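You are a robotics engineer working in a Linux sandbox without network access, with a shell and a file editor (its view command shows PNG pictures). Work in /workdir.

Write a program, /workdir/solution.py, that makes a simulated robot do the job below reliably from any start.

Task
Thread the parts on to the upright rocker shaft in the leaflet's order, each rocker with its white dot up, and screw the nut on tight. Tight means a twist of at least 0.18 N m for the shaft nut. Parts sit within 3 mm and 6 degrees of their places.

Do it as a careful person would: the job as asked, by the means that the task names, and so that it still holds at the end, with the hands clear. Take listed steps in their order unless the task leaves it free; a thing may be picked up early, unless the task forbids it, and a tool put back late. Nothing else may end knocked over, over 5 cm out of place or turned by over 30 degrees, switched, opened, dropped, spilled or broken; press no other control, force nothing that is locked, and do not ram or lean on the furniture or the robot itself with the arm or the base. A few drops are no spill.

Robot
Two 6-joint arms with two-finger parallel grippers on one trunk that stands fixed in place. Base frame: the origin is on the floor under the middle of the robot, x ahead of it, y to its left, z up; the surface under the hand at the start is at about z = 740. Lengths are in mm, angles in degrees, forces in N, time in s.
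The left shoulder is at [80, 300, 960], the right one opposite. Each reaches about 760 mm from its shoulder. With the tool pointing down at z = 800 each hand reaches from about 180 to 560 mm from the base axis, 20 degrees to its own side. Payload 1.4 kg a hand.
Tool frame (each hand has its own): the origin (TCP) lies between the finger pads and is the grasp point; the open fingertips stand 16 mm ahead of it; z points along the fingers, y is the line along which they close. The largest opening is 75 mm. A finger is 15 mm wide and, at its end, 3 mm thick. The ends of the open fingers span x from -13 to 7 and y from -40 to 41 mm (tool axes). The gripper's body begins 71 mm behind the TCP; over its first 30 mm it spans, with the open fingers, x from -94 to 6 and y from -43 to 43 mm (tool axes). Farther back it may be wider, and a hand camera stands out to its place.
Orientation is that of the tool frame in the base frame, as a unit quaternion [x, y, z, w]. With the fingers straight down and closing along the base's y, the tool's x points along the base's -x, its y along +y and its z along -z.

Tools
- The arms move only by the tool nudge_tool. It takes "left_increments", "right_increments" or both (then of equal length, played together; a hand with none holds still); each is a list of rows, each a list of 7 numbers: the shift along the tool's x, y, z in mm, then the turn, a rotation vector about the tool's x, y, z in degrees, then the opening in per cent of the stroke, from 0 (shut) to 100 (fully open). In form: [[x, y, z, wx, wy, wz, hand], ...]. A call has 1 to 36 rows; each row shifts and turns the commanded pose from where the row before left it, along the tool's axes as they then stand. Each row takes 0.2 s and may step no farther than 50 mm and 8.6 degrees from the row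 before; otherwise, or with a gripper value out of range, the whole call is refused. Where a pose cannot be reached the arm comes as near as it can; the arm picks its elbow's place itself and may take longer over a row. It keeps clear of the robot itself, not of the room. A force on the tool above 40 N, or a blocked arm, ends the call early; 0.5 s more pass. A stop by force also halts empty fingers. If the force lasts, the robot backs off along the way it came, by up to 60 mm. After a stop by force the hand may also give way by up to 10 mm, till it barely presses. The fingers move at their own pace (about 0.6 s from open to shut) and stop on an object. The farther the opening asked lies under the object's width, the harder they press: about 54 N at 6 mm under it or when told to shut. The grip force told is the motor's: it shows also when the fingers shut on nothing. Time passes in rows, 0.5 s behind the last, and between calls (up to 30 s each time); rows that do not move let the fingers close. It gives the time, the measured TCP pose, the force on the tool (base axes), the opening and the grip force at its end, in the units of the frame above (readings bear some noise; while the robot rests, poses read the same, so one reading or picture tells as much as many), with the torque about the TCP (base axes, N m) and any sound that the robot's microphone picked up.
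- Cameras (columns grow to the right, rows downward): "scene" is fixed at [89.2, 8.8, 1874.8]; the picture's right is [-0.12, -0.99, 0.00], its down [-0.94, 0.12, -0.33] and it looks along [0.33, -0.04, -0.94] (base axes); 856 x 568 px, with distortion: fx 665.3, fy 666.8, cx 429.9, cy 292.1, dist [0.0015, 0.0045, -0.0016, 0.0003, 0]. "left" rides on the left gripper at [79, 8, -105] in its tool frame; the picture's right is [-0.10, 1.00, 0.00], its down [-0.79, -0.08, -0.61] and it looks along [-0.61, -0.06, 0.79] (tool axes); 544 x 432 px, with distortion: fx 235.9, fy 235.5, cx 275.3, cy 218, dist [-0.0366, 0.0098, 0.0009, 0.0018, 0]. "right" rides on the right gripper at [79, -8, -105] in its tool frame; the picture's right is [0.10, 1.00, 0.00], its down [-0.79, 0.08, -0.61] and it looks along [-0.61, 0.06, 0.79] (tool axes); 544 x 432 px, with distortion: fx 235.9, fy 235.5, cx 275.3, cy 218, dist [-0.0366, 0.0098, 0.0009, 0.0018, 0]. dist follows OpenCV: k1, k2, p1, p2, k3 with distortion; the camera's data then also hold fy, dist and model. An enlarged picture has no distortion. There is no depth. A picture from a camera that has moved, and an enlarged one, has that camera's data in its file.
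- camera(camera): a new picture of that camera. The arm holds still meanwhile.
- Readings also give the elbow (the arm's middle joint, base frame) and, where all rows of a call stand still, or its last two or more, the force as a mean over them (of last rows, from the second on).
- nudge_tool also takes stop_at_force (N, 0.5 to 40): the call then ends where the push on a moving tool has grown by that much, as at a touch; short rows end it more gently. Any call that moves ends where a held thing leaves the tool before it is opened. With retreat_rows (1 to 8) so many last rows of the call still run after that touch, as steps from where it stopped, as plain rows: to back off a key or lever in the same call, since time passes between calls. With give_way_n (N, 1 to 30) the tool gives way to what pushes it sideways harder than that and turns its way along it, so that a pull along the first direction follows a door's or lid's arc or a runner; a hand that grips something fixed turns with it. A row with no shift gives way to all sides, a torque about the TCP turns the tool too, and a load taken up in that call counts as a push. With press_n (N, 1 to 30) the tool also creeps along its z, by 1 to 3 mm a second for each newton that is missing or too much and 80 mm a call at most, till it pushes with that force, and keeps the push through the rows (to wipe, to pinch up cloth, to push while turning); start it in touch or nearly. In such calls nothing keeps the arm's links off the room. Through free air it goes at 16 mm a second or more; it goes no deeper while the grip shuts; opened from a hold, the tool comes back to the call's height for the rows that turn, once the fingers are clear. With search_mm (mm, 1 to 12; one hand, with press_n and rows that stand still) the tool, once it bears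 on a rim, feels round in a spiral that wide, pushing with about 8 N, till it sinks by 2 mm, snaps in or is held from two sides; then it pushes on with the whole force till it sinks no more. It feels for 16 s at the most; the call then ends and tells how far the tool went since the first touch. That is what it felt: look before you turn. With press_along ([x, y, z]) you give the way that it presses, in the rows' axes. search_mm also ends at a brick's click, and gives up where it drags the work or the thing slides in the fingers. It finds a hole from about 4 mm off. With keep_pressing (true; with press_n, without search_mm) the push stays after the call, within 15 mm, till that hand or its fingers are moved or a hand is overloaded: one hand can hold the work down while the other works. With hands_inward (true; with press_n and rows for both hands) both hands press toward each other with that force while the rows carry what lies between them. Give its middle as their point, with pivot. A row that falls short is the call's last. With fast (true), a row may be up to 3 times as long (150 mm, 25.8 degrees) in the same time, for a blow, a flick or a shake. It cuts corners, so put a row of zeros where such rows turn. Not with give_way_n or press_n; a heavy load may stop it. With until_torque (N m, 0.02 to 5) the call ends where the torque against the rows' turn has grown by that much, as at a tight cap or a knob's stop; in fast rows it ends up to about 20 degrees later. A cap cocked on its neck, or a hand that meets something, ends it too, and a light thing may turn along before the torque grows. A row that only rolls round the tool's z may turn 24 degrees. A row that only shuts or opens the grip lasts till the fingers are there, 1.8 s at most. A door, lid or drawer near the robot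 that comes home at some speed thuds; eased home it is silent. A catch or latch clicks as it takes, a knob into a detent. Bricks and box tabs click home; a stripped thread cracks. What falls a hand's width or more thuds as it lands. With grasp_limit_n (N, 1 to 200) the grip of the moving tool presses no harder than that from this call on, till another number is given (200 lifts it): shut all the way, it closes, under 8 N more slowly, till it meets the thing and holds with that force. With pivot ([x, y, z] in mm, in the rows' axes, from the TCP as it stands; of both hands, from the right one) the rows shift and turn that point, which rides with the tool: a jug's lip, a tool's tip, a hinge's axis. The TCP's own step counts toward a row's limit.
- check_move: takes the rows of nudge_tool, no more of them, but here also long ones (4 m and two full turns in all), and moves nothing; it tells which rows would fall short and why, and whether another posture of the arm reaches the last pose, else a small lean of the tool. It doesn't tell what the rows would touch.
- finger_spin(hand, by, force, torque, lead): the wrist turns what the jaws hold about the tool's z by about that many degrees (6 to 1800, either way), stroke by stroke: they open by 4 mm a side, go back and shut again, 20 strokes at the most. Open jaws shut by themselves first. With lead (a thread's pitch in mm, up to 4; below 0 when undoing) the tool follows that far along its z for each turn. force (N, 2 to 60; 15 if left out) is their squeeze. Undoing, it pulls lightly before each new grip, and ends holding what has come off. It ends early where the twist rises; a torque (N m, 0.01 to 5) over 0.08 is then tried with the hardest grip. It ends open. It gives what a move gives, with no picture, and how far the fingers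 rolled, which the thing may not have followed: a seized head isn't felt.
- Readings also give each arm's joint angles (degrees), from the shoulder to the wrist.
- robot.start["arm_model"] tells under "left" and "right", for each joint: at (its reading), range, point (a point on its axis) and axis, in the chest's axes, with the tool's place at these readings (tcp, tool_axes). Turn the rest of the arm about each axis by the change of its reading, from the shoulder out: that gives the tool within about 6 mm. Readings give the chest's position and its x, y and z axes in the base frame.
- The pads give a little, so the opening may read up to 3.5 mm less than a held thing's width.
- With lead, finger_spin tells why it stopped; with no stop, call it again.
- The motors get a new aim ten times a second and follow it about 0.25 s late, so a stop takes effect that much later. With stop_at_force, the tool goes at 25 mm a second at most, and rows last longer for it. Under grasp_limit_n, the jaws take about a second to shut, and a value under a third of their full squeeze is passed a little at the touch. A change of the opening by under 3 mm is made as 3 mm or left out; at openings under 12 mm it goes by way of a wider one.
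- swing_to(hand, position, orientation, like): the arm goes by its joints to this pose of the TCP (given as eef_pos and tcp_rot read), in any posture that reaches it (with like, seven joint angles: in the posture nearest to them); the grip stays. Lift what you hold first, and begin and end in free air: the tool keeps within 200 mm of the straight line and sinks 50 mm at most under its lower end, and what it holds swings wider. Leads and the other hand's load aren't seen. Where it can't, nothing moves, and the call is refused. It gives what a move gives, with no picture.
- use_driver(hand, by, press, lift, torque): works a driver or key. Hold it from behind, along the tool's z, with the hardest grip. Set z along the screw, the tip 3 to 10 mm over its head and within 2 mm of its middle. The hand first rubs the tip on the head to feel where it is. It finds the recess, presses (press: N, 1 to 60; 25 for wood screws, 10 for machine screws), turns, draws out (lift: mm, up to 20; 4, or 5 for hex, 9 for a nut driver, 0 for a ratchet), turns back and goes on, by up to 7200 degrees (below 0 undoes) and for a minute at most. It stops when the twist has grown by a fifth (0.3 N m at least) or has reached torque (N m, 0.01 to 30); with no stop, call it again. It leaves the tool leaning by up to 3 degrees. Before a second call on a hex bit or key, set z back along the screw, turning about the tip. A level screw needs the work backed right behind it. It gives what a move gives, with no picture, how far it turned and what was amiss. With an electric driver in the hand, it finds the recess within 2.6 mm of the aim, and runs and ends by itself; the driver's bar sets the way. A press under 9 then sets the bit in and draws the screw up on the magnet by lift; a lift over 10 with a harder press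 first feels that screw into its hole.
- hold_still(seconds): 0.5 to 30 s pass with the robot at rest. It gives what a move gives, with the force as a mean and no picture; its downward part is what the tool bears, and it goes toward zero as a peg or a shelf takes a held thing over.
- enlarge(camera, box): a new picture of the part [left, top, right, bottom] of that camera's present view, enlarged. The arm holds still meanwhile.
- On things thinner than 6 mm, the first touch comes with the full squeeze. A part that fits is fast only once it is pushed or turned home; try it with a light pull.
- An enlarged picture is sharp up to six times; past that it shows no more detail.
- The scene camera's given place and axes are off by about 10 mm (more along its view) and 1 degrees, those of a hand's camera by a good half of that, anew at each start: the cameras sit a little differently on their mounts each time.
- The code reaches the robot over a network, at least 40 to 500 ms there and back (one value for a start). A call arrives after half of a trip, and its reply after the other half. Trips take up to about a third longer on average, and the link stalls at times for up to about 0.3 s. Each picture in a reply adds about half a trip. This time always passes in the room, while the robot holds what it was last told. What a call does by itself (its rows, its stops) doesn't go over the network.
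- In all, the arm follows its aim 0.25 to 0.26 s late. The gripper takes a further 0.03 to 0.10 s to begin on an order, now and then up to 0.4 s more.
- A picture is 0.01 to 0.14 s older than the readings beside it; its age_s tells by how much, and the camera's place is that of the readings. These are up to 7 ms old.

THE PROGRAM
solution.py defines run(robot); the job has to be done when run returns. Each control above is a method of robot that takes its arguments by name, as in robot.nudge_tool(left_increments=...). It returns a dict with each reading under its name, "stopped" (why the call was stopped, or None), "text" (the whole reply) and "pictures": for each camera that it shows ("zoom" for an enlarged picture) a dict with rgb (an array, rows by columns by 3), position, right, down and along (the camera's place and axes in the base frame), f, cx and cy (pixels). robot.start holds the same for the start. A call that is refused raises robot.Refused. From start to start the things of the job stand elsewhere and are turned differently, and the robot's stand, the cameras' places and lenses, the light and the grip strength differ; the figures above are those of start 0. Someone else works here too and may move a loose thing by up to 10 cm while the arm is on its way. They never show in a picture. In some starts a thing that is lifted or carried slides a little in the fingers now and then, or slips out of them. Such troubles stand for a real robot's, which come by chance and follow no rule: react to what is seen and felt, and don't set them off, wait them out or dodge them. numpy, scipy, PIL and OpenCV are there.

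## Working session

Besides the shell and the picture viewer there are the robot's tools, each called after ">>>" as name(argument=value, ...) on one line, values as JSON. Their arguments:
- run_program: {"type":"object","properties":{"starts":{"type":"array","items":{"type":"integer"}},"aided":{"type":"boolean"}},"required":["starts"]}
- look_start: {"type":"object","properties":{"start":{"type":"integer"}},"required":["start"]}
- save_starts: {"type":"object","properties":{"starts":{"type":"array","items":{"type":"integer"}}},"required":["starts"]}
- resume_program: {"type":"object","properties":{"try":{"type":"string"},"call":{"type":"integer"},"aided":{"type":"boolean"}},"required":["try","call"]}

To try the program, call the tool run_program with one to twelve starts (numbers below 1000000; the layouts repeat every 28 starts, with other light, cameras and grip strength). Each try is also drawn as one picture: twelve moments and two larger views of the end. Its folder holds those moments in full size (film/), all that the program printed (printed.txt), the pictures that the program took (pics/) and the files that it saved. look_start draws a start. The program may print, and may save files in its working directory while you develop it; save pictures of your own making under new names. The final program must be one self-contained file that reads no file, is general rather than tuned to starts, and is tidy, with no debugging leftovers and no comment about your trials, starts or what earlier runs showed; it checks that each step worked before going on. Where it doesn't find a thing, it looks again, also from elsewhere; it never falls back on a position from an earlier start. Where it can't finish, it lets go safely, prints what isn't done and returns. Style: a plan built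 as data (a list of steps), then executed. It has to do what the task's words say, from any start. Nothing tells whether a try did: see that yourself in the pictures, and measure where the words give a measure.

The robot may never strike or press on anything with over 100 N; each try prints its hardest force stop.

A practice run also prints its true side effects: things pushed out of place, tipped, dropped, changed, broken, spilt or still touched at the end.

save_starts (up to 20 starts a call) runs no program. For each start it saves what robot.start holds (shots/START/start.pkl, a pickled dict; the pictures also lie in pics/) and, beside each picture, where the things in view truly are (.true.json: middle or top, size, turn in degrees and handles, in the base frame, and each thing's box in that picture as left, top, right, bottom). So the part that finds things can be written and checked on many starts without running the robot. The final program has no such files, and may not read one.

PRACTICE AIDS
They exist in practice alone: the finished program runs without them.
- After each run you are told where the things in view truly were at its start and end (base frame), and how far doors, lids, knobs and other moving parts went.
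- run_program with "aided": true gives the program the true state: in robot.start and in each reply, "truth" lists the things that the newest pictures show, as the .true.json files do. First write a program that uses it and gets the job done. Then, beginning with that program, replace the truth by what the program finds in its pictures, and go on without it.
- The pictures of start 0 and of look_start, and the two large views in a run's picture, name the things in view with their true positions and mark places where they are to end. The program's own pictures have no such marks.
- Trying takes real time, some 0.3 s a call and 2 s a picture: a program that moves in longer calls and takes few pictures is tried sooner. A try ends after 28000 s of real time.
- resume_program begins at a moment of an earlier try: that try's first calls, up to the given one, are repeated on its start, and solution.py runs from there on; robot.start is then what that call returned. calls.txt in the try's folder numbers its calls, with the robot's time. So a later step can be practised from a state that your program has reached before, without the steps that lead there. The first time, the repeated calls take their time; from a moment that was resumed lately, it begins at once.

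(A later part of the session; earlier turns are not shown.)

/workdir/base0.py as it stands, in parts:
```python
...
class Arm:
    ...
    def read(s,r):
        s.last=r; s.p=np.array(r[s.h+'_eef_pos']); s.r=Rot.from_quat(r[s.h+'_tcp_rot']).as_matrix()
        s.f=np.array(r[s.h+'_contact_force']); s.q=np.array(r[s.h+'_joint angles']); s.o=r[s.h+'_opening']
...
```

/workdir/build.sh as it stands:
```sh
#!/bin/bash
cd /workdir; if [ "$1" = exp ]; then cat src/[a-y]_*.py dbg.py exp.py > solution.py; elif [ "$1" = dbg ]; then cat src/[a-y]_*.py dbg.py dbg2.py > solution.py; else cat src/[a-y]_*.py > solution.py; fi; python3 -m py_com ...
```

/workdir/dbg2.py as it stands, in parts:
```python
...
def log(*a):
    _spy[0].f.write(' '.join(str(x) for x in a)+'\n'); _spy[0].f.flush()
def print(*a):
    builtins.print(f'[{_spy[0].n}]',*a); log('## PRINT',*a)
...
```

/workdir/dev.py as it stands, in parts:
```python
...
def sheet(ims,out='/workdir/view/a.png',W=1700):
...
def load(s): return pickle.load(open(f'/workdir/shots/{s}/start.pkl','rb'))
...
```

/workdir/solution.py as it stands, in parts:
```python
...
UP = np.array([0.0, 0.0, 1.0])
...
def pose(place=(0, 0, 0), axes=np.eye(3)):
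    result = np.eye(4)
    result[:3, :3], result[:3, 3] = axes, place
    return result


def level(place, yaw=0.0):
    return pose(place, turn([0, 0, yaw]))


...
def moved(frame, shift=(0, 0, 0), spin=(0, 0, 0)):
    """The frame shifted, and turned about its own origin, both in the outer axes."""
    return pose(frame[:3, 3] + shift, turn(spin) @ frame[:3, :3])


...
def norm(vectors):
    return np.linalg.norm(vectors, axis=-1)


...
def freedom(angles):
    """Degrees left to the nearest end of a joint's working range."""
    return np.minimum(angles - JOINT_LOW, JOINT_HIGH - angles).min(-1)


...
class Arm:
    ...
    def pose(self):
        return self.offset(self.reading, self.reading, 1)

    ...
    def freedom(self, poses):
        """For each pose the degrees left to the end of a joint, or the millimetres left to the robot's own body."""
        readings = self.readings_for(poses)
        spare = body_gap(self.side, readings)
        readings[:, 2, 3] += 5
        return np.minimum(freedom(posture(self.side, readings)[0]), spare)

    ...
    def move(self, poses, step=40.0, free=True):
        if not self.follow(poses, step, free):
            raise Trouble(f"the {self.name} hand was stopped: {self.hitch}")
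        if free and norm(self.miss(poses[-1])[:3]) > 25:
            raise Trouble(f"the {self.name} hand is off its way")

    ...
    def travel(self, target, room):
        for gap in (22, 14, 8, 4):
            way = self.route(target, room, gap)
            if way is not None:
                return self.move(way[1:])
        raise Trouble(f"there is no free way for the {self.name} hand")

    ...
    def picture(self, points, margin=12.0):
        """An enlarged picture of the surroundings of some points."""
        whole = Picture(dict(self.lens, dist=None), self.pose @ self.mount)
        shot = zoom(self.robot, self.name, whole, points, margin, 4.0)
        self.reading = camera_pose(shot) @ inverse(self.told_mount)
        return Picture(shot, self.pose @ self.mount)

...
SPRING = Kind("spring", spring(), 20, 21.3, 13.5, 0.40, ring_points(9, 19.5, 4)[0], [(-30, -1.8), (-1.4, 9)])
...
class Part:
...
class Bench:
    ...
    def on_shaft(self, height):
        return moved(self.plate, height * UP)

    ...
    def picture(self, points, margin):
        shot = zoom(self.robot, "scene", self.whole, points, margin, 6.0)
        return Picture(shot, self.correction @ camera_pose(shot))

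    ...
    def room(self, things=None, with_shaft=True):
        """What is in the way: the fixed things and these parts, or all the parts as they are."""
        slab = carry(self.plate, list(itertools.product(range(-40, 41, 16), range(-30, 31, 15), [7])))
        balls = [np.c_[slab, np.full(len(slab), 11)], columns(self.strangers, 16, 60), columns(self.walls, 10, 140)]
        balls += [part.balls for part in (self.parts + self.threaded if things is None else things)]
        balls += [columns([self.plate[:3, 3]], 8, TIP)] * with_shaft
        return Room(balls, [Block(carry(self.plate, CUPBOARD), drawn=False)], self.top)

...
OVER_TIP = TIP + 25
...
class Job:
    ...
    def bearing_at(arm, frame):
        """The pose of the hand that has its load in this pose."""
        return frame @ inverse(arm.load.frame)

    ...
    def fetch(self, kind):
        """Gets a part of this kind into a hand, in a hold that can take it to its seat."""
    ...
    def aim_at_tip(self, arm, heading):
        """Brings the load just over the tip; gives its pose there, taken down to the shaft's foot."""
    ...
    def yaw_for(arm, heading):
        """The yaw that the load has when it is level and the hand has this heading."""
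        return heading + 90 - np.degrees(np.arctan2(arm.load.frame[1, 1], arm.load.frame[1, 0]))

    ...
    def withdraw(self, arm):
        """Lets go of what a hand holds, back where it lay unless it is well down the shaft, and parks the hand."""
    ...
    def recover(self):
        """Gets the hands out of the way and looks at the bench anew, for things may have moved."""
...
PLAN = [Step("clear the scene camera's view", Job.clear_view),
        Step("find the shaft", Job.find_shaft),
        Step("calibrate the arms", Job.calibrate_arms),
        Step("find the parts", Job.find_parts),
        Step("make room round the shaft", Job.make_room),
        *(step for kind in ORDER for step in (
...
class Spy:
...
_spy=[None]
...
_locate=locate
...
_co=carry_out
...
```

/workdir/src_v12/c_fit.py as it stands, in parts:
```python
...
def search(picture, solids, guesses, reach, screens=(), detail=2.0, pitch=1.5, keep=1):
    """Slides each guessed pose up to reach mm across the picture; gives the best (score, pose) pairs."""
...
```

View /workdir/view/a.png

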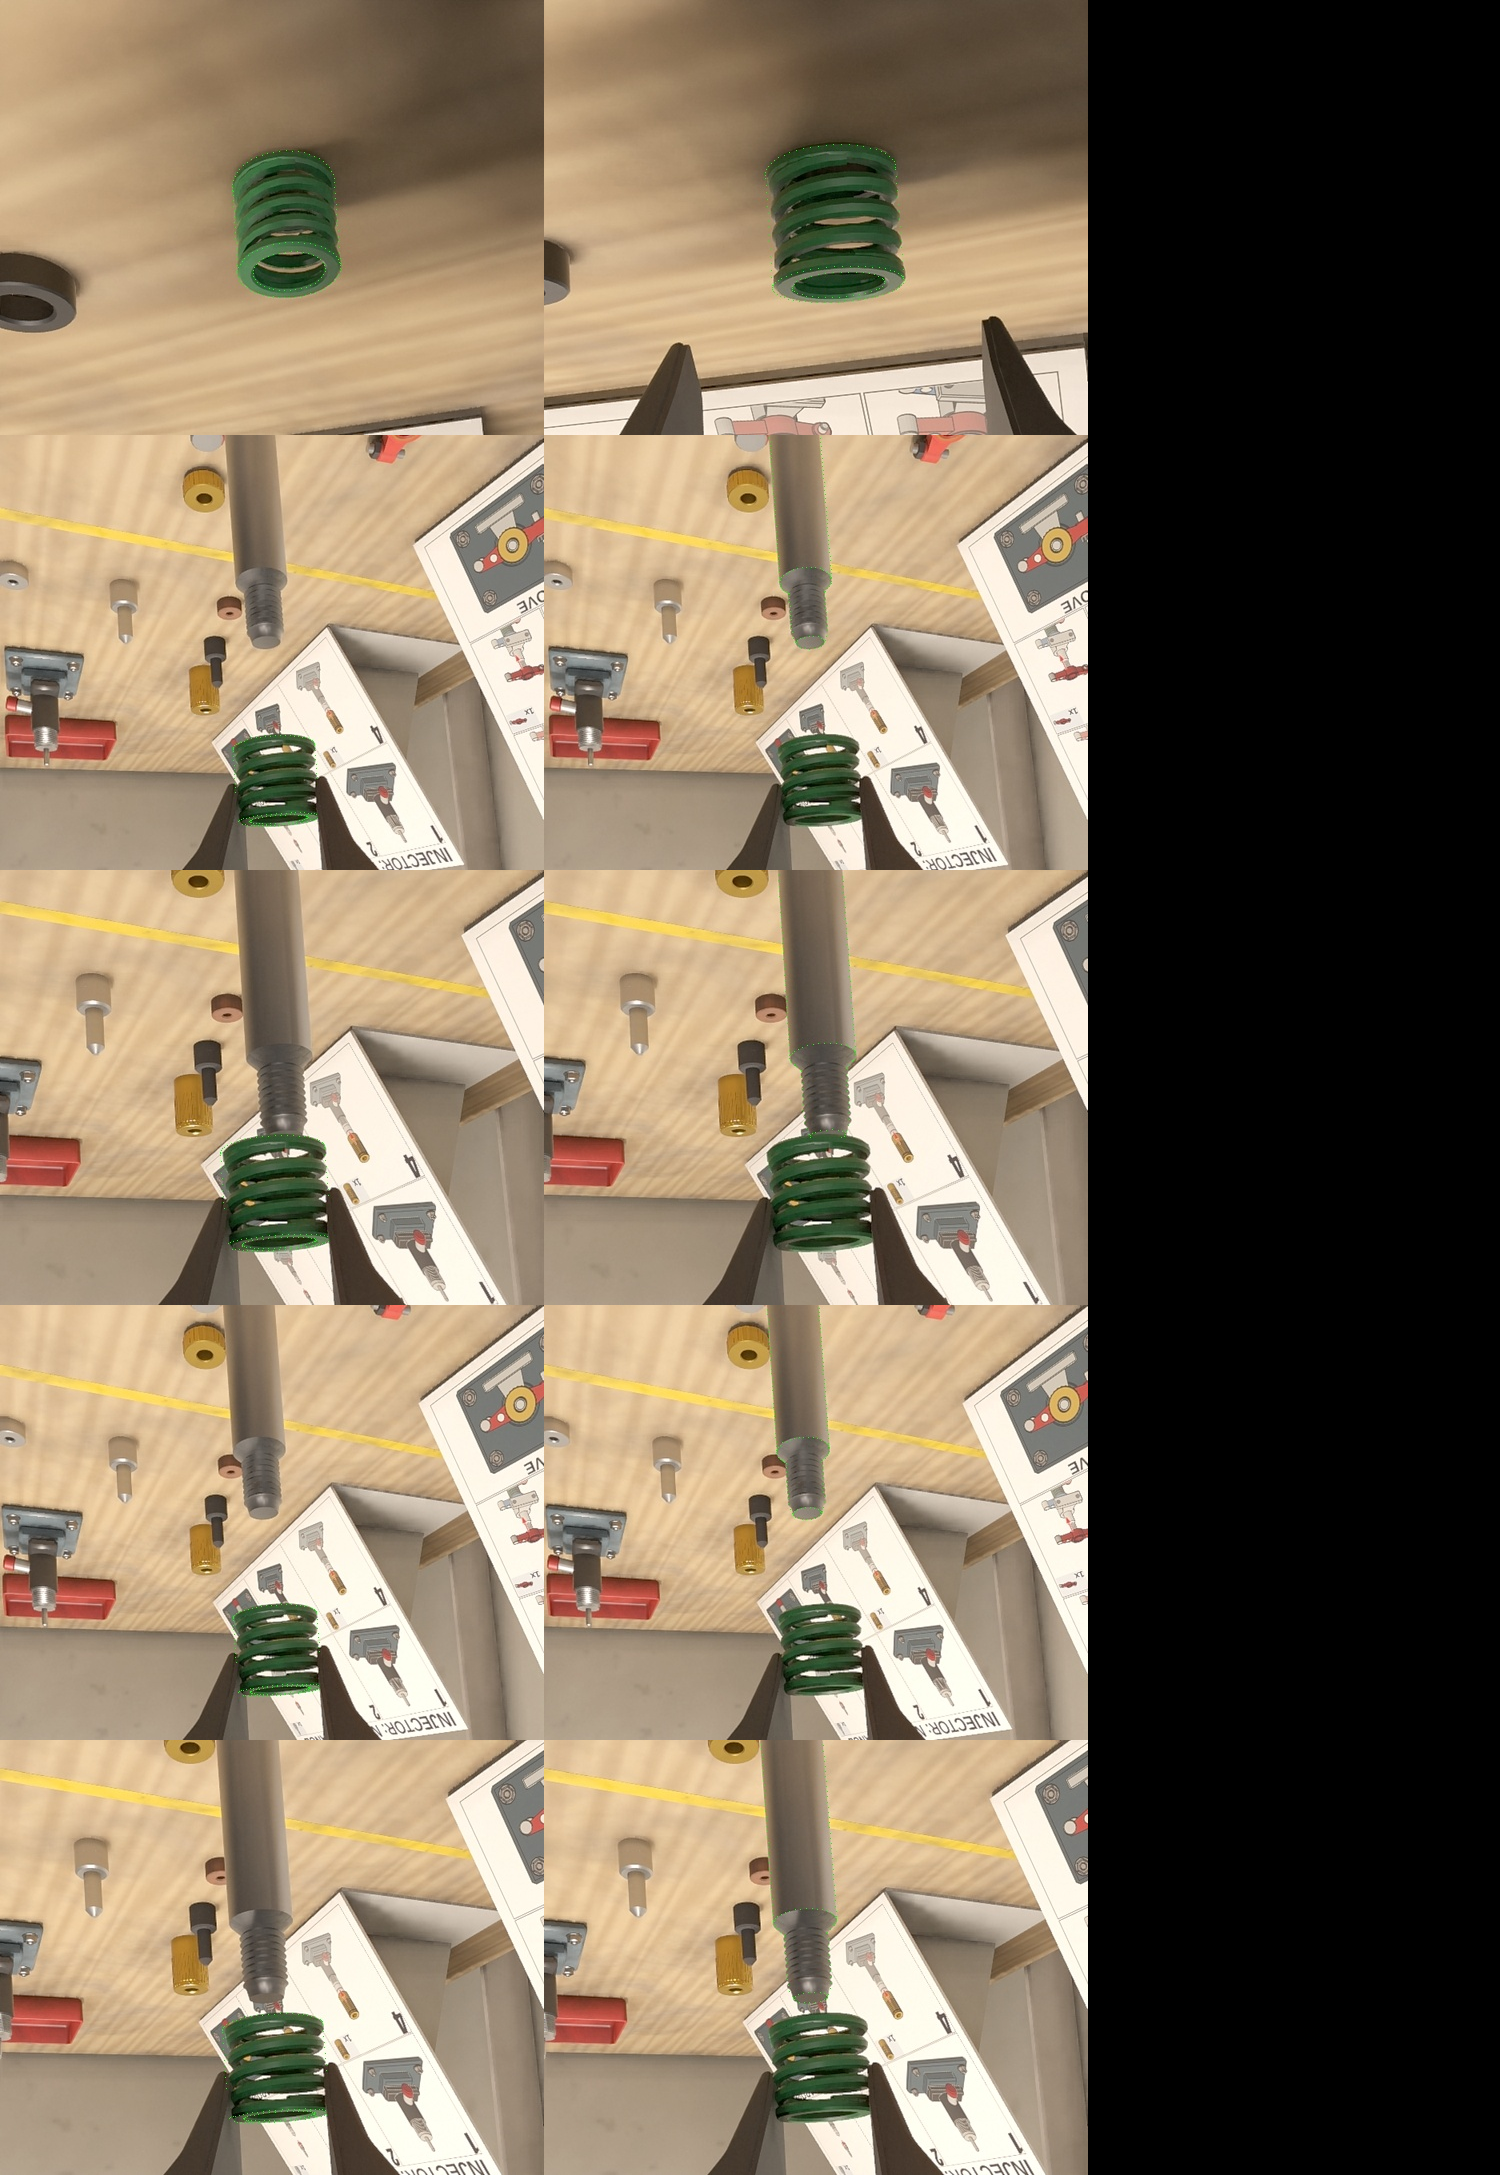

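```bash
cd /workdir && ls runs/091_start1051/pics | sed -n '1,12p'; python3 - <<'E'
import dev,cv2,glob
ims=[]
for n,(x,y) in ((155,(290,220)),(156,(277,345)),(158,(277,320)),(162,(277,325)),(170,(277,325)),(159,(277,220))):
    im=cv2.imread(glob.glob(f'runs/091_start1051/d{n}_*.jpg')[0]); ims.append(cv2.resize(im[y-85:y+85,x-85:x+85],None,fx=3.3,fy=3.3,interpolation=cv2.INTER_CUBIC))
dev.sheet(ims,W=1700)
E
```

```text
000_left.json
000_left.png
000_right.json
000_right.png
000_scene.json
000_scene.png
005_scene.json
005_scene.png
006_zoom.json
006_zoom.png
007_scene.json
007_scene.png
```

View /workdir/view/a.png

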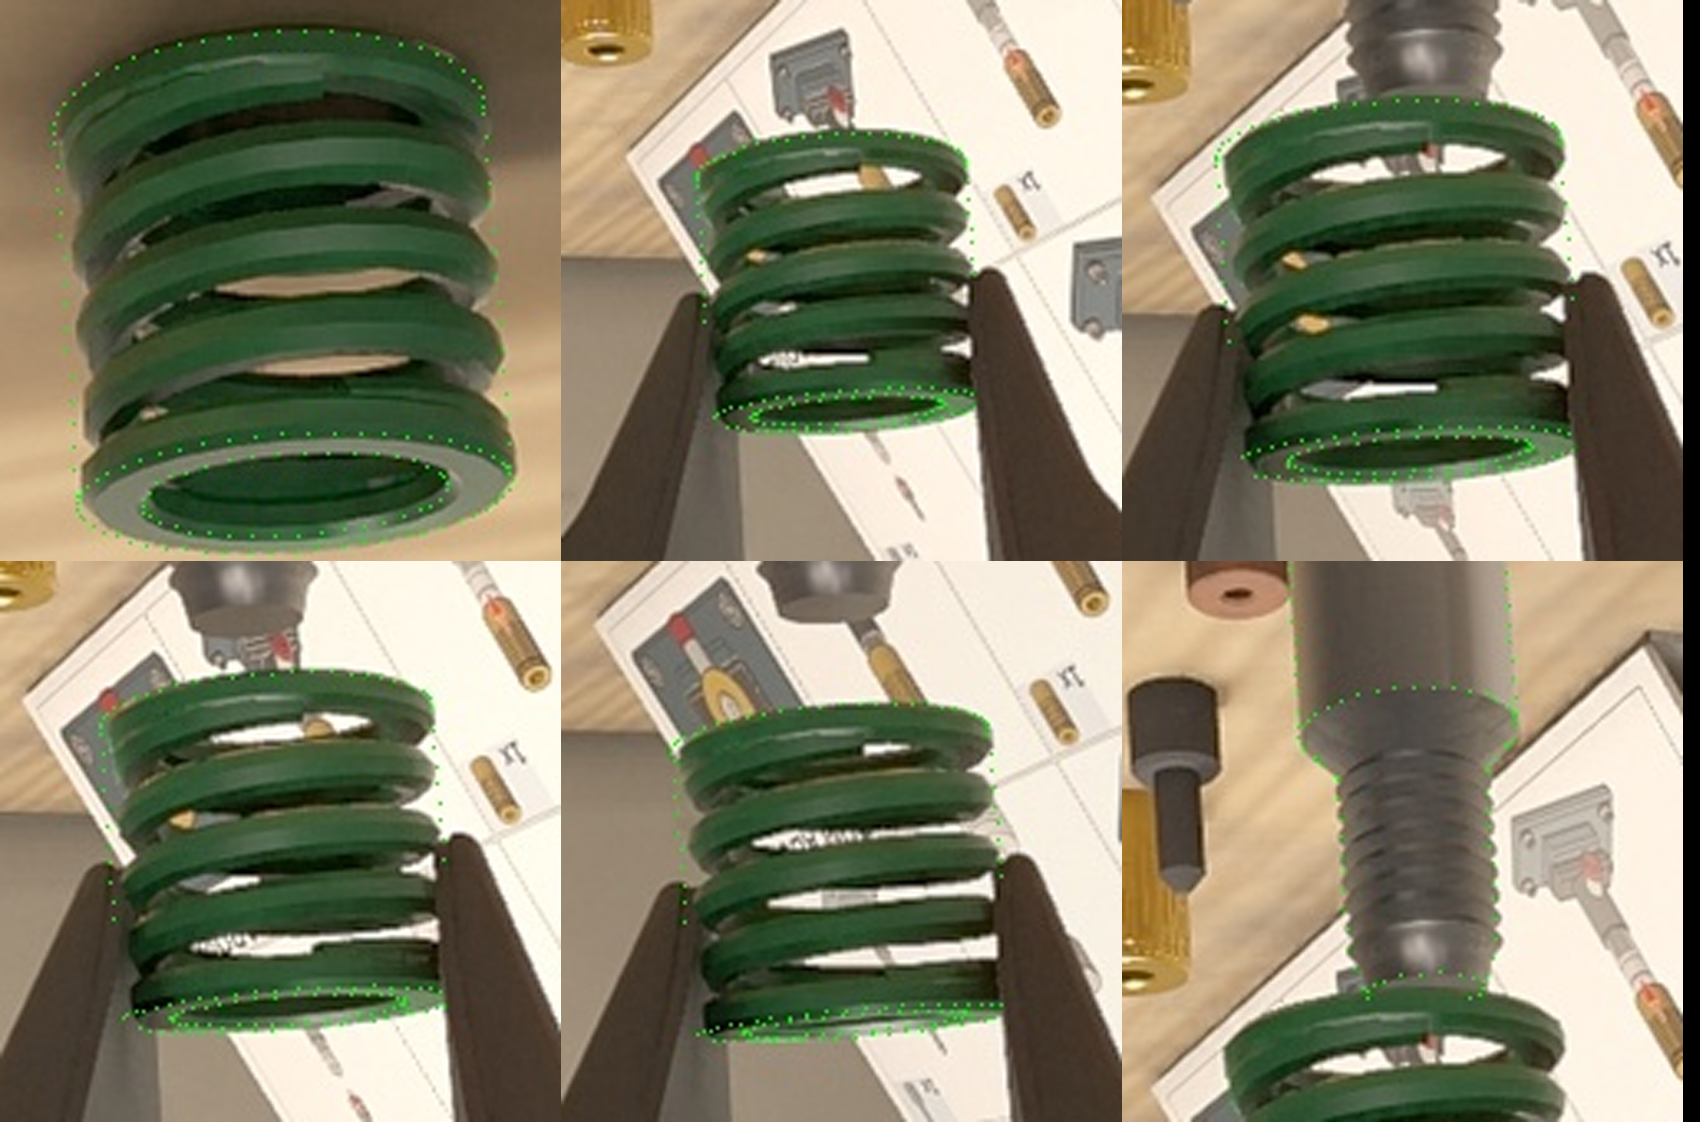

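```bash
cd /workdir && cat src/b_shapes.py
```

```text
# ---------------------------------------------------------------- shapes

def line_points(a, b, pitch):
    count = max(1, int(round(norm(b - a) / pitch)))
    share = (np.arange(count)[:, None] + 0.5) / count
    return a + share * (b - a), np.tile(unit(b - a), (count, 1))


def ring_points(radius, height, pitch):
    angle = np.linspace(0, 2 * np.pi, max(10, int(2 * np.pi * radius / pitch)), endpoint=False)
    c, s = np.cos(angle), np.sin(angle)
    return np.c_[radius * c, radius * s, np.full_like(c, height)], np.c_[-s, c, 0 * c]


class Turned:
    """A solid of revolution about its z; outer and inner are lists of (radius, height)."""

    def __init__(self, outer, inner=None, frame=np.eye(4), rims=None):
        self.outer = np.array(outer, float)
        self.inner = None if inner is None else np.array(inner, float)
        self.frame = frame
        self.rims = list(outer) + list(inner or []) if rims is None else rims

    def edges(self, eye, pitch):
        found = [ring_points(r, h, pitch) for r, h in self.rims]
        away, bearing = np.hypot(eye[0], eye[1]), np.arctan2(eye[1], eye[0])
        for (r0, h0), (r1, h1) in zip(self.outer, self.outer[1:]):
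            cosine = (r0 + (r1 - r0) / (h1 - h0) * (eye[2] - h0)) / (away + 1e-9)
            if abs(cosine) < 1 and h1 - h0 > 1.5:
                for angle in bearing + np.arccos(cosine) * np.array([1, -1]):
                    c, s = np.cos(angle), np.sin(angle)
                    found.append(line_points(np.array([r0 * c, r0 * s, h0]), np.array([r1 * c, r1 * s, h1]), pitch))
        return found

    def holds(self, points):
        radius, height = np.hypot(points[..., 0], points[..., 1]), points[..., 2]
        inside = (height > self.outer[0, 1] + 0.05) & (height < self.outer[-1, 1] - 0.05)
        inside &= radius < np.interp(height, self.outer[:, 1], self.outer[:, 0]) - 0.1
        if self.inner is not None:
            inside &= radius > np.interp(height, self.inner[:, 1], self.inner[:, 0]) + 0.1
        return inside


class Block:
    """The convex hull of some corners."""

    def __init__(self, corners, frame=np.eye(4), drawn=True):
        self.corners, self.frame = np.array(corners, float), frame
        hull = ConvexHull(self.corners)
        self.planes = np.unique(hull.equations.round(5), axis=0)
        self.creases = [self.corners[np.delete(hull.simplices[i], k)]
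                        for i, others in enumerate(hull.neighbors) for k, j in enumerate(others)
                        if drawn and i < j and hull.equations[i, :3] @ hull.equations[j, :3] < 0.95]

    def edges(self, eye, pitch):
        return [line_points(a, b, pitch) for a, b in self.creases if norm(b - a) > 2.5]

    def holds(self, points):
        return (points @ self.planes[:, :3].T + self.planes[:, 3]).max(-1) < -0.05


class Spot:
    """A painted circle in its xy plane."""

    def __init__(self, radius, frame):
        self.radius, self.frame = radius, frame

    def edges(self, eye, pitch):
        return [ring_points(self.radius, 0.0, pitch)]

    def holds(self, points):
        return np.zeros(points.shape[:-1], bool)


def prism(outline, low, high, **options):
    return Block([(x, y, z) for x, y in outline for z in (low, high)], **options)


def bevelled(half, bevel, frame):
    """A box with all its edges bevelled."""
    return Block([sign * (np.array(half) - bevel * (1 - np.eye(3)[axis]))
                  for sign in np.array(list(itertools.product((1, -1), repeat=3))) for axis in range(3)], frame)


def bush(radius, height, bevel, lead, rims=None):
    return Turned([(radius - bevel, 0), (radius, bevel), (radius, height - bevel), (radius - bevel, height)],
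                  [(7.4 + lead, 0), (7.4, lead), (7.4, height - lead), (7.4 + lead, height)], rims=rims)


def rocker(nose):
    across = pose((-27, 0, 7), turn([-90, 0, 0]))
    return [bush(12.5, 14, 0.5, 1.0, [(12.5, 0.5), (12.5, 13.5), (7.4, 13), (7.4, 1), (8.5, 14), (9.7, 14)]),
            prism([(8, 7.7), (nose + 2.2, 5), (nose + 2.2, -2.1), (8, -7.8)], 2, 12),
            prism([(-8, 8), (-27, 3.6), (-27, -3.6), (-8, -8)], 2, 12),
            Turned([(5.3, 0.55), (5.3, 13.45)], frame=pose((nose, -0.5, 0))),
            Spot(3.6, pose((12 + nose * 0.22, 0.4, 12.05))),
            Turned([(6.1, -5.4), (6.1, 5.4)], frame=across),
            Turned([(4.9, 5.4), (4.9, 10)], frame=across, rims=[(4.9, 10)]),
            Turned([(2.8, -12.4), (2.8, 13.3)], frame=across)]


def pedestal():
    holes = [Spot(3.35, pose((x, y, 9), turn([90, 0, 0]))) for x in (-18, 18) for y in (-23.9, -32.1)]
    return [bush(13.6, 18, 0.6, 1.0, [(13.6, 0.6), (13, 18), (13.6, 17.4), (7.4, 1), (7.4, 17), (8.4, 18)]),
            prism([(9, -10), (12, -24), (-12, -24), (-9, -10)], 0, 18),
            bevelled((24, 4, 9), 1.0, pose((0, -28, 9)))] + holes


def spring():
    return [Turned([(10.65, 0.4), (10.65, 19.5)], [(7.5, 0.4), (7.5, 19.5)])]


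def collar():
    return [Turned([(12.9, 0.2), (12.9, 7.8)], [(7.5, 0.2), (7.5, 7.8)])]


def nut(boss=10.25, brim=14.3):
    return [Turned([(10.25, 0), (10.25, 4), (14.3, 4.05), (14.3, 12.7), (13.6, 14)], [(5.4, 0), (5.4, 13.5)],
                   rims=[(boss, 0), (brim, 4), (13.6, 14), (5.4, 13.5), (5.4, 0)])]


SEAT, SHOULDER, THREAD_START, TIP = 30.0, 213.7, 224.5, 230.7


def plate():
    bolts = [Turned([(5.8, 10.3), (5.8, 15.7), (2.8, 15.8), (2.8, 18.5)], frame=pose((x, y, 0)),
                    rims=[(5.8, 10.3), (5.8, 15.7), (2.8, 18.5)]) for x in (-38.9, 38.9) for y in (-28.9, 28.9)]
    slab = Block([(x * (49.8 - inset), y * (39.8 - inset), z) for x in (1, -1) for y in (1, -1)
                  for inset, z in ((0, 0.5), (0, 7.5), (2.5, 10.3))])
    return [slab, Turned([(16.85, 10.3), (16.85, 23.5)]), Turned([(11.7, 23.5), (11.7, 29.6)])] + bolts


def shaft(start=SEAT):
    return [Turned([(6.92, start), (6.92, SHOULDER), (4.7, SHOULDER + 2.4), (4.7, TIP - 2.5), (3.7, TIP)],
                   rims=[(6.92, SHOULDER), (3.7, TIP)])]


def placed(shape, frame):
    """The solids of a shape as (solid, frame) pairs."""
    return [(solid, frame @ solid.frame) for solid in shape]


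def outline(solids, eye, pitch, screens=()):
    """Points and tangents on those edges of the solids that can be seen from the eye."""
    points, tangents = [], []
    for solid, frame in solids:
        for p, t in solid.edges(carry(inverse(frame), eye), pitch):
            points.append(carry(frame, p))
            tangents.append(t @ frame[:3, :3].T)
    points, tangents = np.vstack(points), np.vstack(tangents)
    steps = np.r_[0.4, 0.8, 1.4, 2.2, 3.2, np.arange(4.5, 30, 2), np.arange(32, 90, 5)]
    for solid, frame in list(solids) + list(screens):
        back = inverse(frame)
        start = carry(back, points)
        way = unit(carry(back, eye) - start)
        seen = ~solid.holds(start[:, None] + steps[:, None] * way[:, None]).any(1)
        points, tangents = points[seen], tangents[seen]
    return points, tangents
```

```bash
cd /workdir && python3 - <<'E'
import json,glob,re,numpy as np
for t in json.load(open('shots/0/pics/000_scene.true.json'))['things']:
    if t['name'] in('spacer spring','end collar','shaft nut'): print(t)
rows=[];none=[];tot=0
for d in sorted(glob.glob('runs/0[6-9]*')):
    try: L=open(d+'/log.txt').read().split('\n')
    except: continue
    step=''
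    for i,l in enumerate(L):
        if l.startswith('## STEP'): step=l; printed=False
        if l.startswith('## choice'): printed=False
        if 'PRINT' in l: printed=True
        if '> sink miss' in l:
            m=np.array(re.search(r'\[(.*)\]',l)[1].split(),float); first=any('aim_at_tip' in x for x in L[i-4:i])
            rows.append((np.hypot(*m[:2]),m[2],first,d,step[8:40]))
        if l.startswith('## stack') and not printed:
            tot+=1
            if 'None truth' in l: none.append((d,step[8:50]))
print(len(rows))
for f in (True,False):
    a=np.array([r[0] for r in rows if r[2]==f and r[1]>-6]); print(f,len(a),np.percentile(a,[50,90,99,99.9,100]).round(1))
for r in sorted(rows,reverse=True)[:25]: print(r)
print(tot,none)
# catches by kind
from collections import Counter
c=Counter();n=Counter()
for r in rows:
    if r[2]:
        k=re.sub(r'^\d+ ','',r[4]).split(' at')[0][:20]; n[k]+=1; c[k]+=r[1]<-7
print({k:(c[k],n[k]) for k in n})
E
cat tune.py | head -50
```

```text
{'name': 'spacer spring', 'centre': [352.0, 98.0, 750.0], 'size': [22.0, 22.0, 20.0], 'yaw': -87.0, 'tilt': 0, 'foot_top_z': [740.0, 760.0], 'box': [350, 371, 364, 385]}
{'name': 'spacer spring', 'centre': [420.0, -33.0, 750.0], 'size': [22.0, 22.0, 20.0], 'yaw': -115.0, 'tilt': 0, 'foot_top_z': [740.0, 760.0], 'box': [421, 324, 433, 339]}
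{'name': 'end collar', 'centre': [573.0, -224.0, 744.0], 'size': [26.0, 26.0, 8.0], 'yaw': 168.0, 'tilt': 0, 'foot_top_z': [740.0, 748.0], 'box': [510, 235, 525, 249]}
{'name': 'shaft nut', 'centre': [329.0, -185.0, 747.0], 'size': [28.0, 28.0, 14.0], 'yaw': -61.0, 'tilt': 0, 'foot_top_z': [740.0, 754.0], 'box': [511, 362, 529, 379]}
3262
True 1137 [0.7 1.3 2.  2.5 2.6]
False 1962 [0.8 1.6 2.7 3.9 4.8]
(np.float64(9.501578816175762), np.float64(-14.5), True, 'runs/091_start1051', '19 thread on a spring at call 37')
(np.float64(5.586591089385369), np.float64(-8.3), True, 'runs/091_start1051', '19 thread on a spring at call 37')
(np.float64(5.458937625582472), np.float64(-9.8), True, 'runs/083_start1017', '29 start the nut on its thread a')
(np.float64(4.763402145525822), np.float64(-1.4), False, 'runs/074_start524', '5 thread on a blue inlet rocker ')
(np.float64(4.55411901469428), np.float64(0.4), False, 'runs/074_start522', '7 thread on a pedestal at call 1')
(np.float64(4.332435804486893), np.float64(-6.5), False, 'runs/074_start521', '19 thread on a spring at call 30')
(np.float64(4.308131845707603), np.float64(-6.5), False, 'runs/074_start521', '19 thread on a spring at call 30')
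(np.float64(3.8275318418009276), np.float64(-0.5), False, 'runs/068_start509', '19 thread on a spring at call 31')
(np.float64(3.794733192202055), np.float64(-4.7), False, 'runs/074_start521', '19 thread on a spring at call 30')
(np.float64(3.720215047547655), np.float64(5.5), False, 'runs/067_start393', '15 thread on a pedestal at call ')
(np.float64(3.5735136770411273), np.float64(-8.8), True, 'runs/083_start1017', '29 start the nut on its thread a')
(np.float64(3.5693136595149495), np.float64(-29.3), False, 'runs/074_start523', '11 thread on a spring at call 18')
(np.float64(3.54400902933387), np.float64(-2.4), False, 'runs/074_start521', '19 thread on a spring at call 30')
(np.float64(3.5), np.float64(0.2), False, 'runs/084_start1017', '19 thread on a spring at call 42')
(np.float64(3.4669871646719432), np.float64(2.5), False, 'runs/068_start509', '19 thread on a spring at call 31')
(np.float64(3.2756678708318403), np.float64(-4.8), False, 'runs/074_start523', '11 thread on a spring at call 18')
(np.float64(3.2756678708318403), np.float64(-22.7), False, 'runs/074_start523', '11 thread on a spring at call 18')
(np.float64(3.2249030993194197), np.float64(-1.2), False, 'runs/068_start509', '19 thread on a spring at call 31')
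(np.float64(3.1304951684997055), np.float64(-0.9), False, 'runs/068_start505', '11 thread on a spring at call 19')
(np.float64(3.125699921617557), np.float64(-5.6), False, 'runs/084_start1017', '19 thread on a spring at call 42')
(np.float64(3.1016124838541645), np.float64(-0.9), False, 'runs/068_start508', '9 thread on a red exhaust rocker')
(np.float64(3.0805843601498726), np.float64(0.4), False, 'runs/073_start515', '7 thread on a pedestal at call 1')
(np.float64(3.059411708155671), np.float64(-2.0), False, 'runs/073_start519', '9 thread on a red exhaust rocker')
(np.float64(3.036445290137795), np.float64(-1.6), False, 'runs/073_start516', '5 thread on a blue inlet rocker ')
(np.float64(2.9698484809835), np.float64(1.9), False, 'runs/067_start388', '5 thread on a blue inlet rocker ')
667 [('runs/073_start513', '15 thread on a pedestal at call 248')]
{'thread on a blue inl': (np.int64(6), 279), 'thread on a pedestal': (np.int64(4), 279), 'thread on a red exha': (np.int64(4), 275), 'thread on a spring': (np.int64(15), 194), 'thread on a collar': (np.int64(0), 91), 'start the nut on its': (np.int64(4), 58)}
from dev import *
def m_rocker(p,nose):
    across = pose((p['ax'], 0, 7), turn([-90, 0, 0])); R=p['R']; b=p['b']; B=p['B']; l=p['l']
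    return [bush(R, 14, b, B, l, rims=[(R, b), (R, 14-b), (B, 14-l), (B, l), (p['r1'], 14), (p['r2'], 14)]),
            prism([(8, p['n1']), (nose + p['ne'], p['n2']), (nose + p['ne'], p['n3']), (8, p['n4'])], 14-p['nz'], p['nz']),
            prism([(-8, p['t1']), (-27, p['t2']), (-27, -p['t2']), (-8, -p['t1'])], 14-p['tz'], p['tz']),
            Turned([(p['rr'], 14-p['rz']), (p['rr'], p['rz'])], frame=pose((nose+p['rx'], p['ry'], 0))),
            Spot(p['dr'], pose((p['dx'] + (nose-32)*p['dk'], p['dy'], p['nz']+.05))),
            Turned([(p['ar'], -p['al']), (p['ar'], p['al'])], frame=across),
            Turned([(p['hr'], p['al']), (p['hr'], p['hl'])], frame=across, rims=[(p['hr'], p['hl'])]),
            Turned([(p['sr'], p['s0']), (p['sr'], p['s1'])], frame=across)]
PR=dict(ax=-27,R=12.5,b=.7,B=7.4,l=.8,r1=8.4,r2=9.7,n1=7.9,ne=2,n2=5,n3=-1.8,n4=-7.6,nz=12.5,t1=7.7,t2=3.6,tz=12,rr=5,rz=13.2,rx=0,ry=-.5,dr=3.5,dx=19.2,dk=.22,dy=.6,ar=6,al=6,hr=5.2,hl=10,sr=2.5,s0=-13,s1=14)
def m_ped(p):
    holes = [Spot(p['hr'], pose((x, y, 9), turn([90, 0, 0]))) for x in (-p['hx'], p['hx']) for y in (p['fy']+p['fw']+.1, p['fy']-p['fw']-.1)]
    R=p['R'];b=p['b'];B=p['B'];l=p['l']
    return [bush(R, 18, b,B,l,rims=[(R,b),(R-b,18),(R,18-b),(B,l),(B,18-l),(B+l,18)]), prism([(p['n1'], -10), (p['n2'], -24), (-p['n2'], -24), (-p['n1'], -10)], 18-p['nz'], p['nz']),
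            bevelled((p['fx'], p['fw'], p['fz']), p['fb'], pose((0, p['fy'], 9)))] + holes
PP=dict(hr=3.3,hx=17.5,fy=-28,fw=4,R=13.7,b=.7,B=7.4,l=.8,n1=9,n2=12,nz=17.5,fx=24,fz=9,fb=1)
def m_collar(p): return [bush(p['R'],8,p['b'],p['B'],p['l'])]
PC=dict(R=13,b=.8,B=7.4,l=.8)
def m_nut(p):
    return [Turned([(p['r0'],0),(p['r0'],p['h']),(p['R'],p['h']+.01),(p['R'],p['h2']),(p['rt'],14)],[(p['B'],0),(p['B'],14-p['l']),(p['B']+p['l'],14)],rims=[(p['r0'],0),(p['R'],p['h']+.01),(p['rt'],14),(p['B']+p['l'],14),(p['B'],14-p['l']),(p['B'],0)])]
PN=dict(r0=10,h=4,R=13.7,h2=12.8,rt=12.8,B=5.1,l=.8)
def m_spring(p):
    return [Turned([(p['R'], 0), (p['R'], 19.5), (p['rt'], 20)], [(p['B'], 0), (p['B'], 19.5), (p['bt'], 20)], rims=[(p['R'], 0), (p['rt'], 20), (p['bt'], 20), (p['B'], 0)])]
PS=dict(R=11,rt=10.8,B=7.6,bt=7.8)
def merit(pic,S,T):
    P,D=outline(S,carry(inverse(T),pic.frame[:3,3]),0.7); uv,n=pic.normals(carry(T,P),D@T[:3,:3].T); k=pic.shows(uv,5)
    off,d=nearest_edges(pic,uv[k],n[k],3); return (np.minimum(2*d,1)*np.exp(-off**2/2/.9**2)).mean()
def tune(P,data,rounds=(.3,.2,.2,.1,.1),fixed=()):
    # data: list of [pic, maker, T, slack]
    for st in rounds:
        for d in data: d[2],_=refine([d[0]],placed(d[1](P),np.eye(4)),d[2],d[3],reaches=(3,2.5,2,2),prior=d[4])
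        f=lambda P: sum(merit(d[0],placed(d[1](P),np.eye(4)),d[2]) for d in data)/len(data)
        best=f(P)
        for k in P:
            if k in fixed: continue
            s=st*(.2 if k=='dk' else 1)
            for sg in (1,-1):
                ok=False
                while True:
                    Q=dict(P); Q[k]=round(P[k]+sg*s,2); v=f(Q)
                    if v>best+1e-4: best=v;P[k]=Q[k];ok=True
                    else: break
                if ok: break
        print(round(best,3),P,flush=True) if st==rounds[-1] else None
    return P
if __name__=='__main__':
    sc=pickle.load(open('runs/007_start2/scene.pkl','rb')); o=pickle.load(open('runs/007_start2/hand.pkl','rb'))
    MK={'exhaust rocker':(lambda p:m_rocker(p,36),PR,(3.5,0)),'inlet rocker':(lambda p:m_rocker(p,32),PR,(1.5,0)),'shaft pedestal':(m_ped,PP,(0,-9)),'end collar':(m_collar,PC,(0,0)),'shaft nut':(m_nut,PN,(0,0)),'spacer spring':(m_spring,PS,(0,0))}
```

```bash
cd /workdir && cat > exp_aim.py <<'E'

DATA=[]
def _keep(p): return dict(rgb=p.rgb,f=p.f,cx=p.middle[0],cy=p.middle[1],frame=p.frame.copy(),hidden=np.packbits(p.hidden))
_loc2=locate
LAST={}
def locate(picture,solids,prior,doubt,screens=(),tries=24,pitch=1.0):
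    fit=_locate(picture,solids,prior,doubt,screens,tries,pitch)
    who=[w.name for w in traceback.extract_stack(limit=4) if w.name not in('locate','find','wrapped')][-1]
    if who in('fitted','see_shaft','see_on_bench') and 'job' in LAST:
        job=LAST['job']; arm=min(job.arms,key=lambda a:norm(a.pose[:3,3]-prior[:3,3]))
        DATA.append(dict(who=who,pic=_keep(picture) if who!='see_shaft' else None,cam=picture.frame.copy(),prior=prior,doubt=doubt,fit=tuple(fit),pose=arm.pose,arm=arm.name,opening=arm.opening,tries=tries,n=_spy[0].n,plate=job.bench.plate,
                         truth=[t for t in _spy[0].truth if t['name']=='spacer spring']))
    return fit
def run(robot):
    _spy[0]=Spy(robot); job=Job(_spy[0])
    try:
        for step in PLAN[:3]: _co(job,step)
        LAST['job']=job
        for k in range(3):
            try:
                (arm,_,lean,_),course=job.fetch(SPRING)
                for dh in (0,12,-12):
                    over=job.bearing_at(arm,level(job.bench.on_shaft(OVER_TIP)[:3,3],job.yaw_for(arm,course.first+dh)))
                    if arm.freedom(over[None])[0]<3: continue
                    arm.travel(over,job.bench.room())
                    foot=job.aim_at_tip(arm,course.first+dh)
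                    arm.move([job.bearing_at(arm,moved(foot,OVER_TIP*UP))],6.0)
                origin=job.origin; job.withdraw(arm); job.bench.parts.append(Part(SPRING,origin,.3))
            except Trouble as e: print(e); job.recover()
    except Exception: traceback.print_exc(limit=-4)
    pickle.dump(DATA,open('aim.pkl','wb')); print(len(DATA))
E
./build.sh dbg; cat exp_aim.py >> solution.py; python3 -m py_compile solution.py
```

```text
(no output)
```

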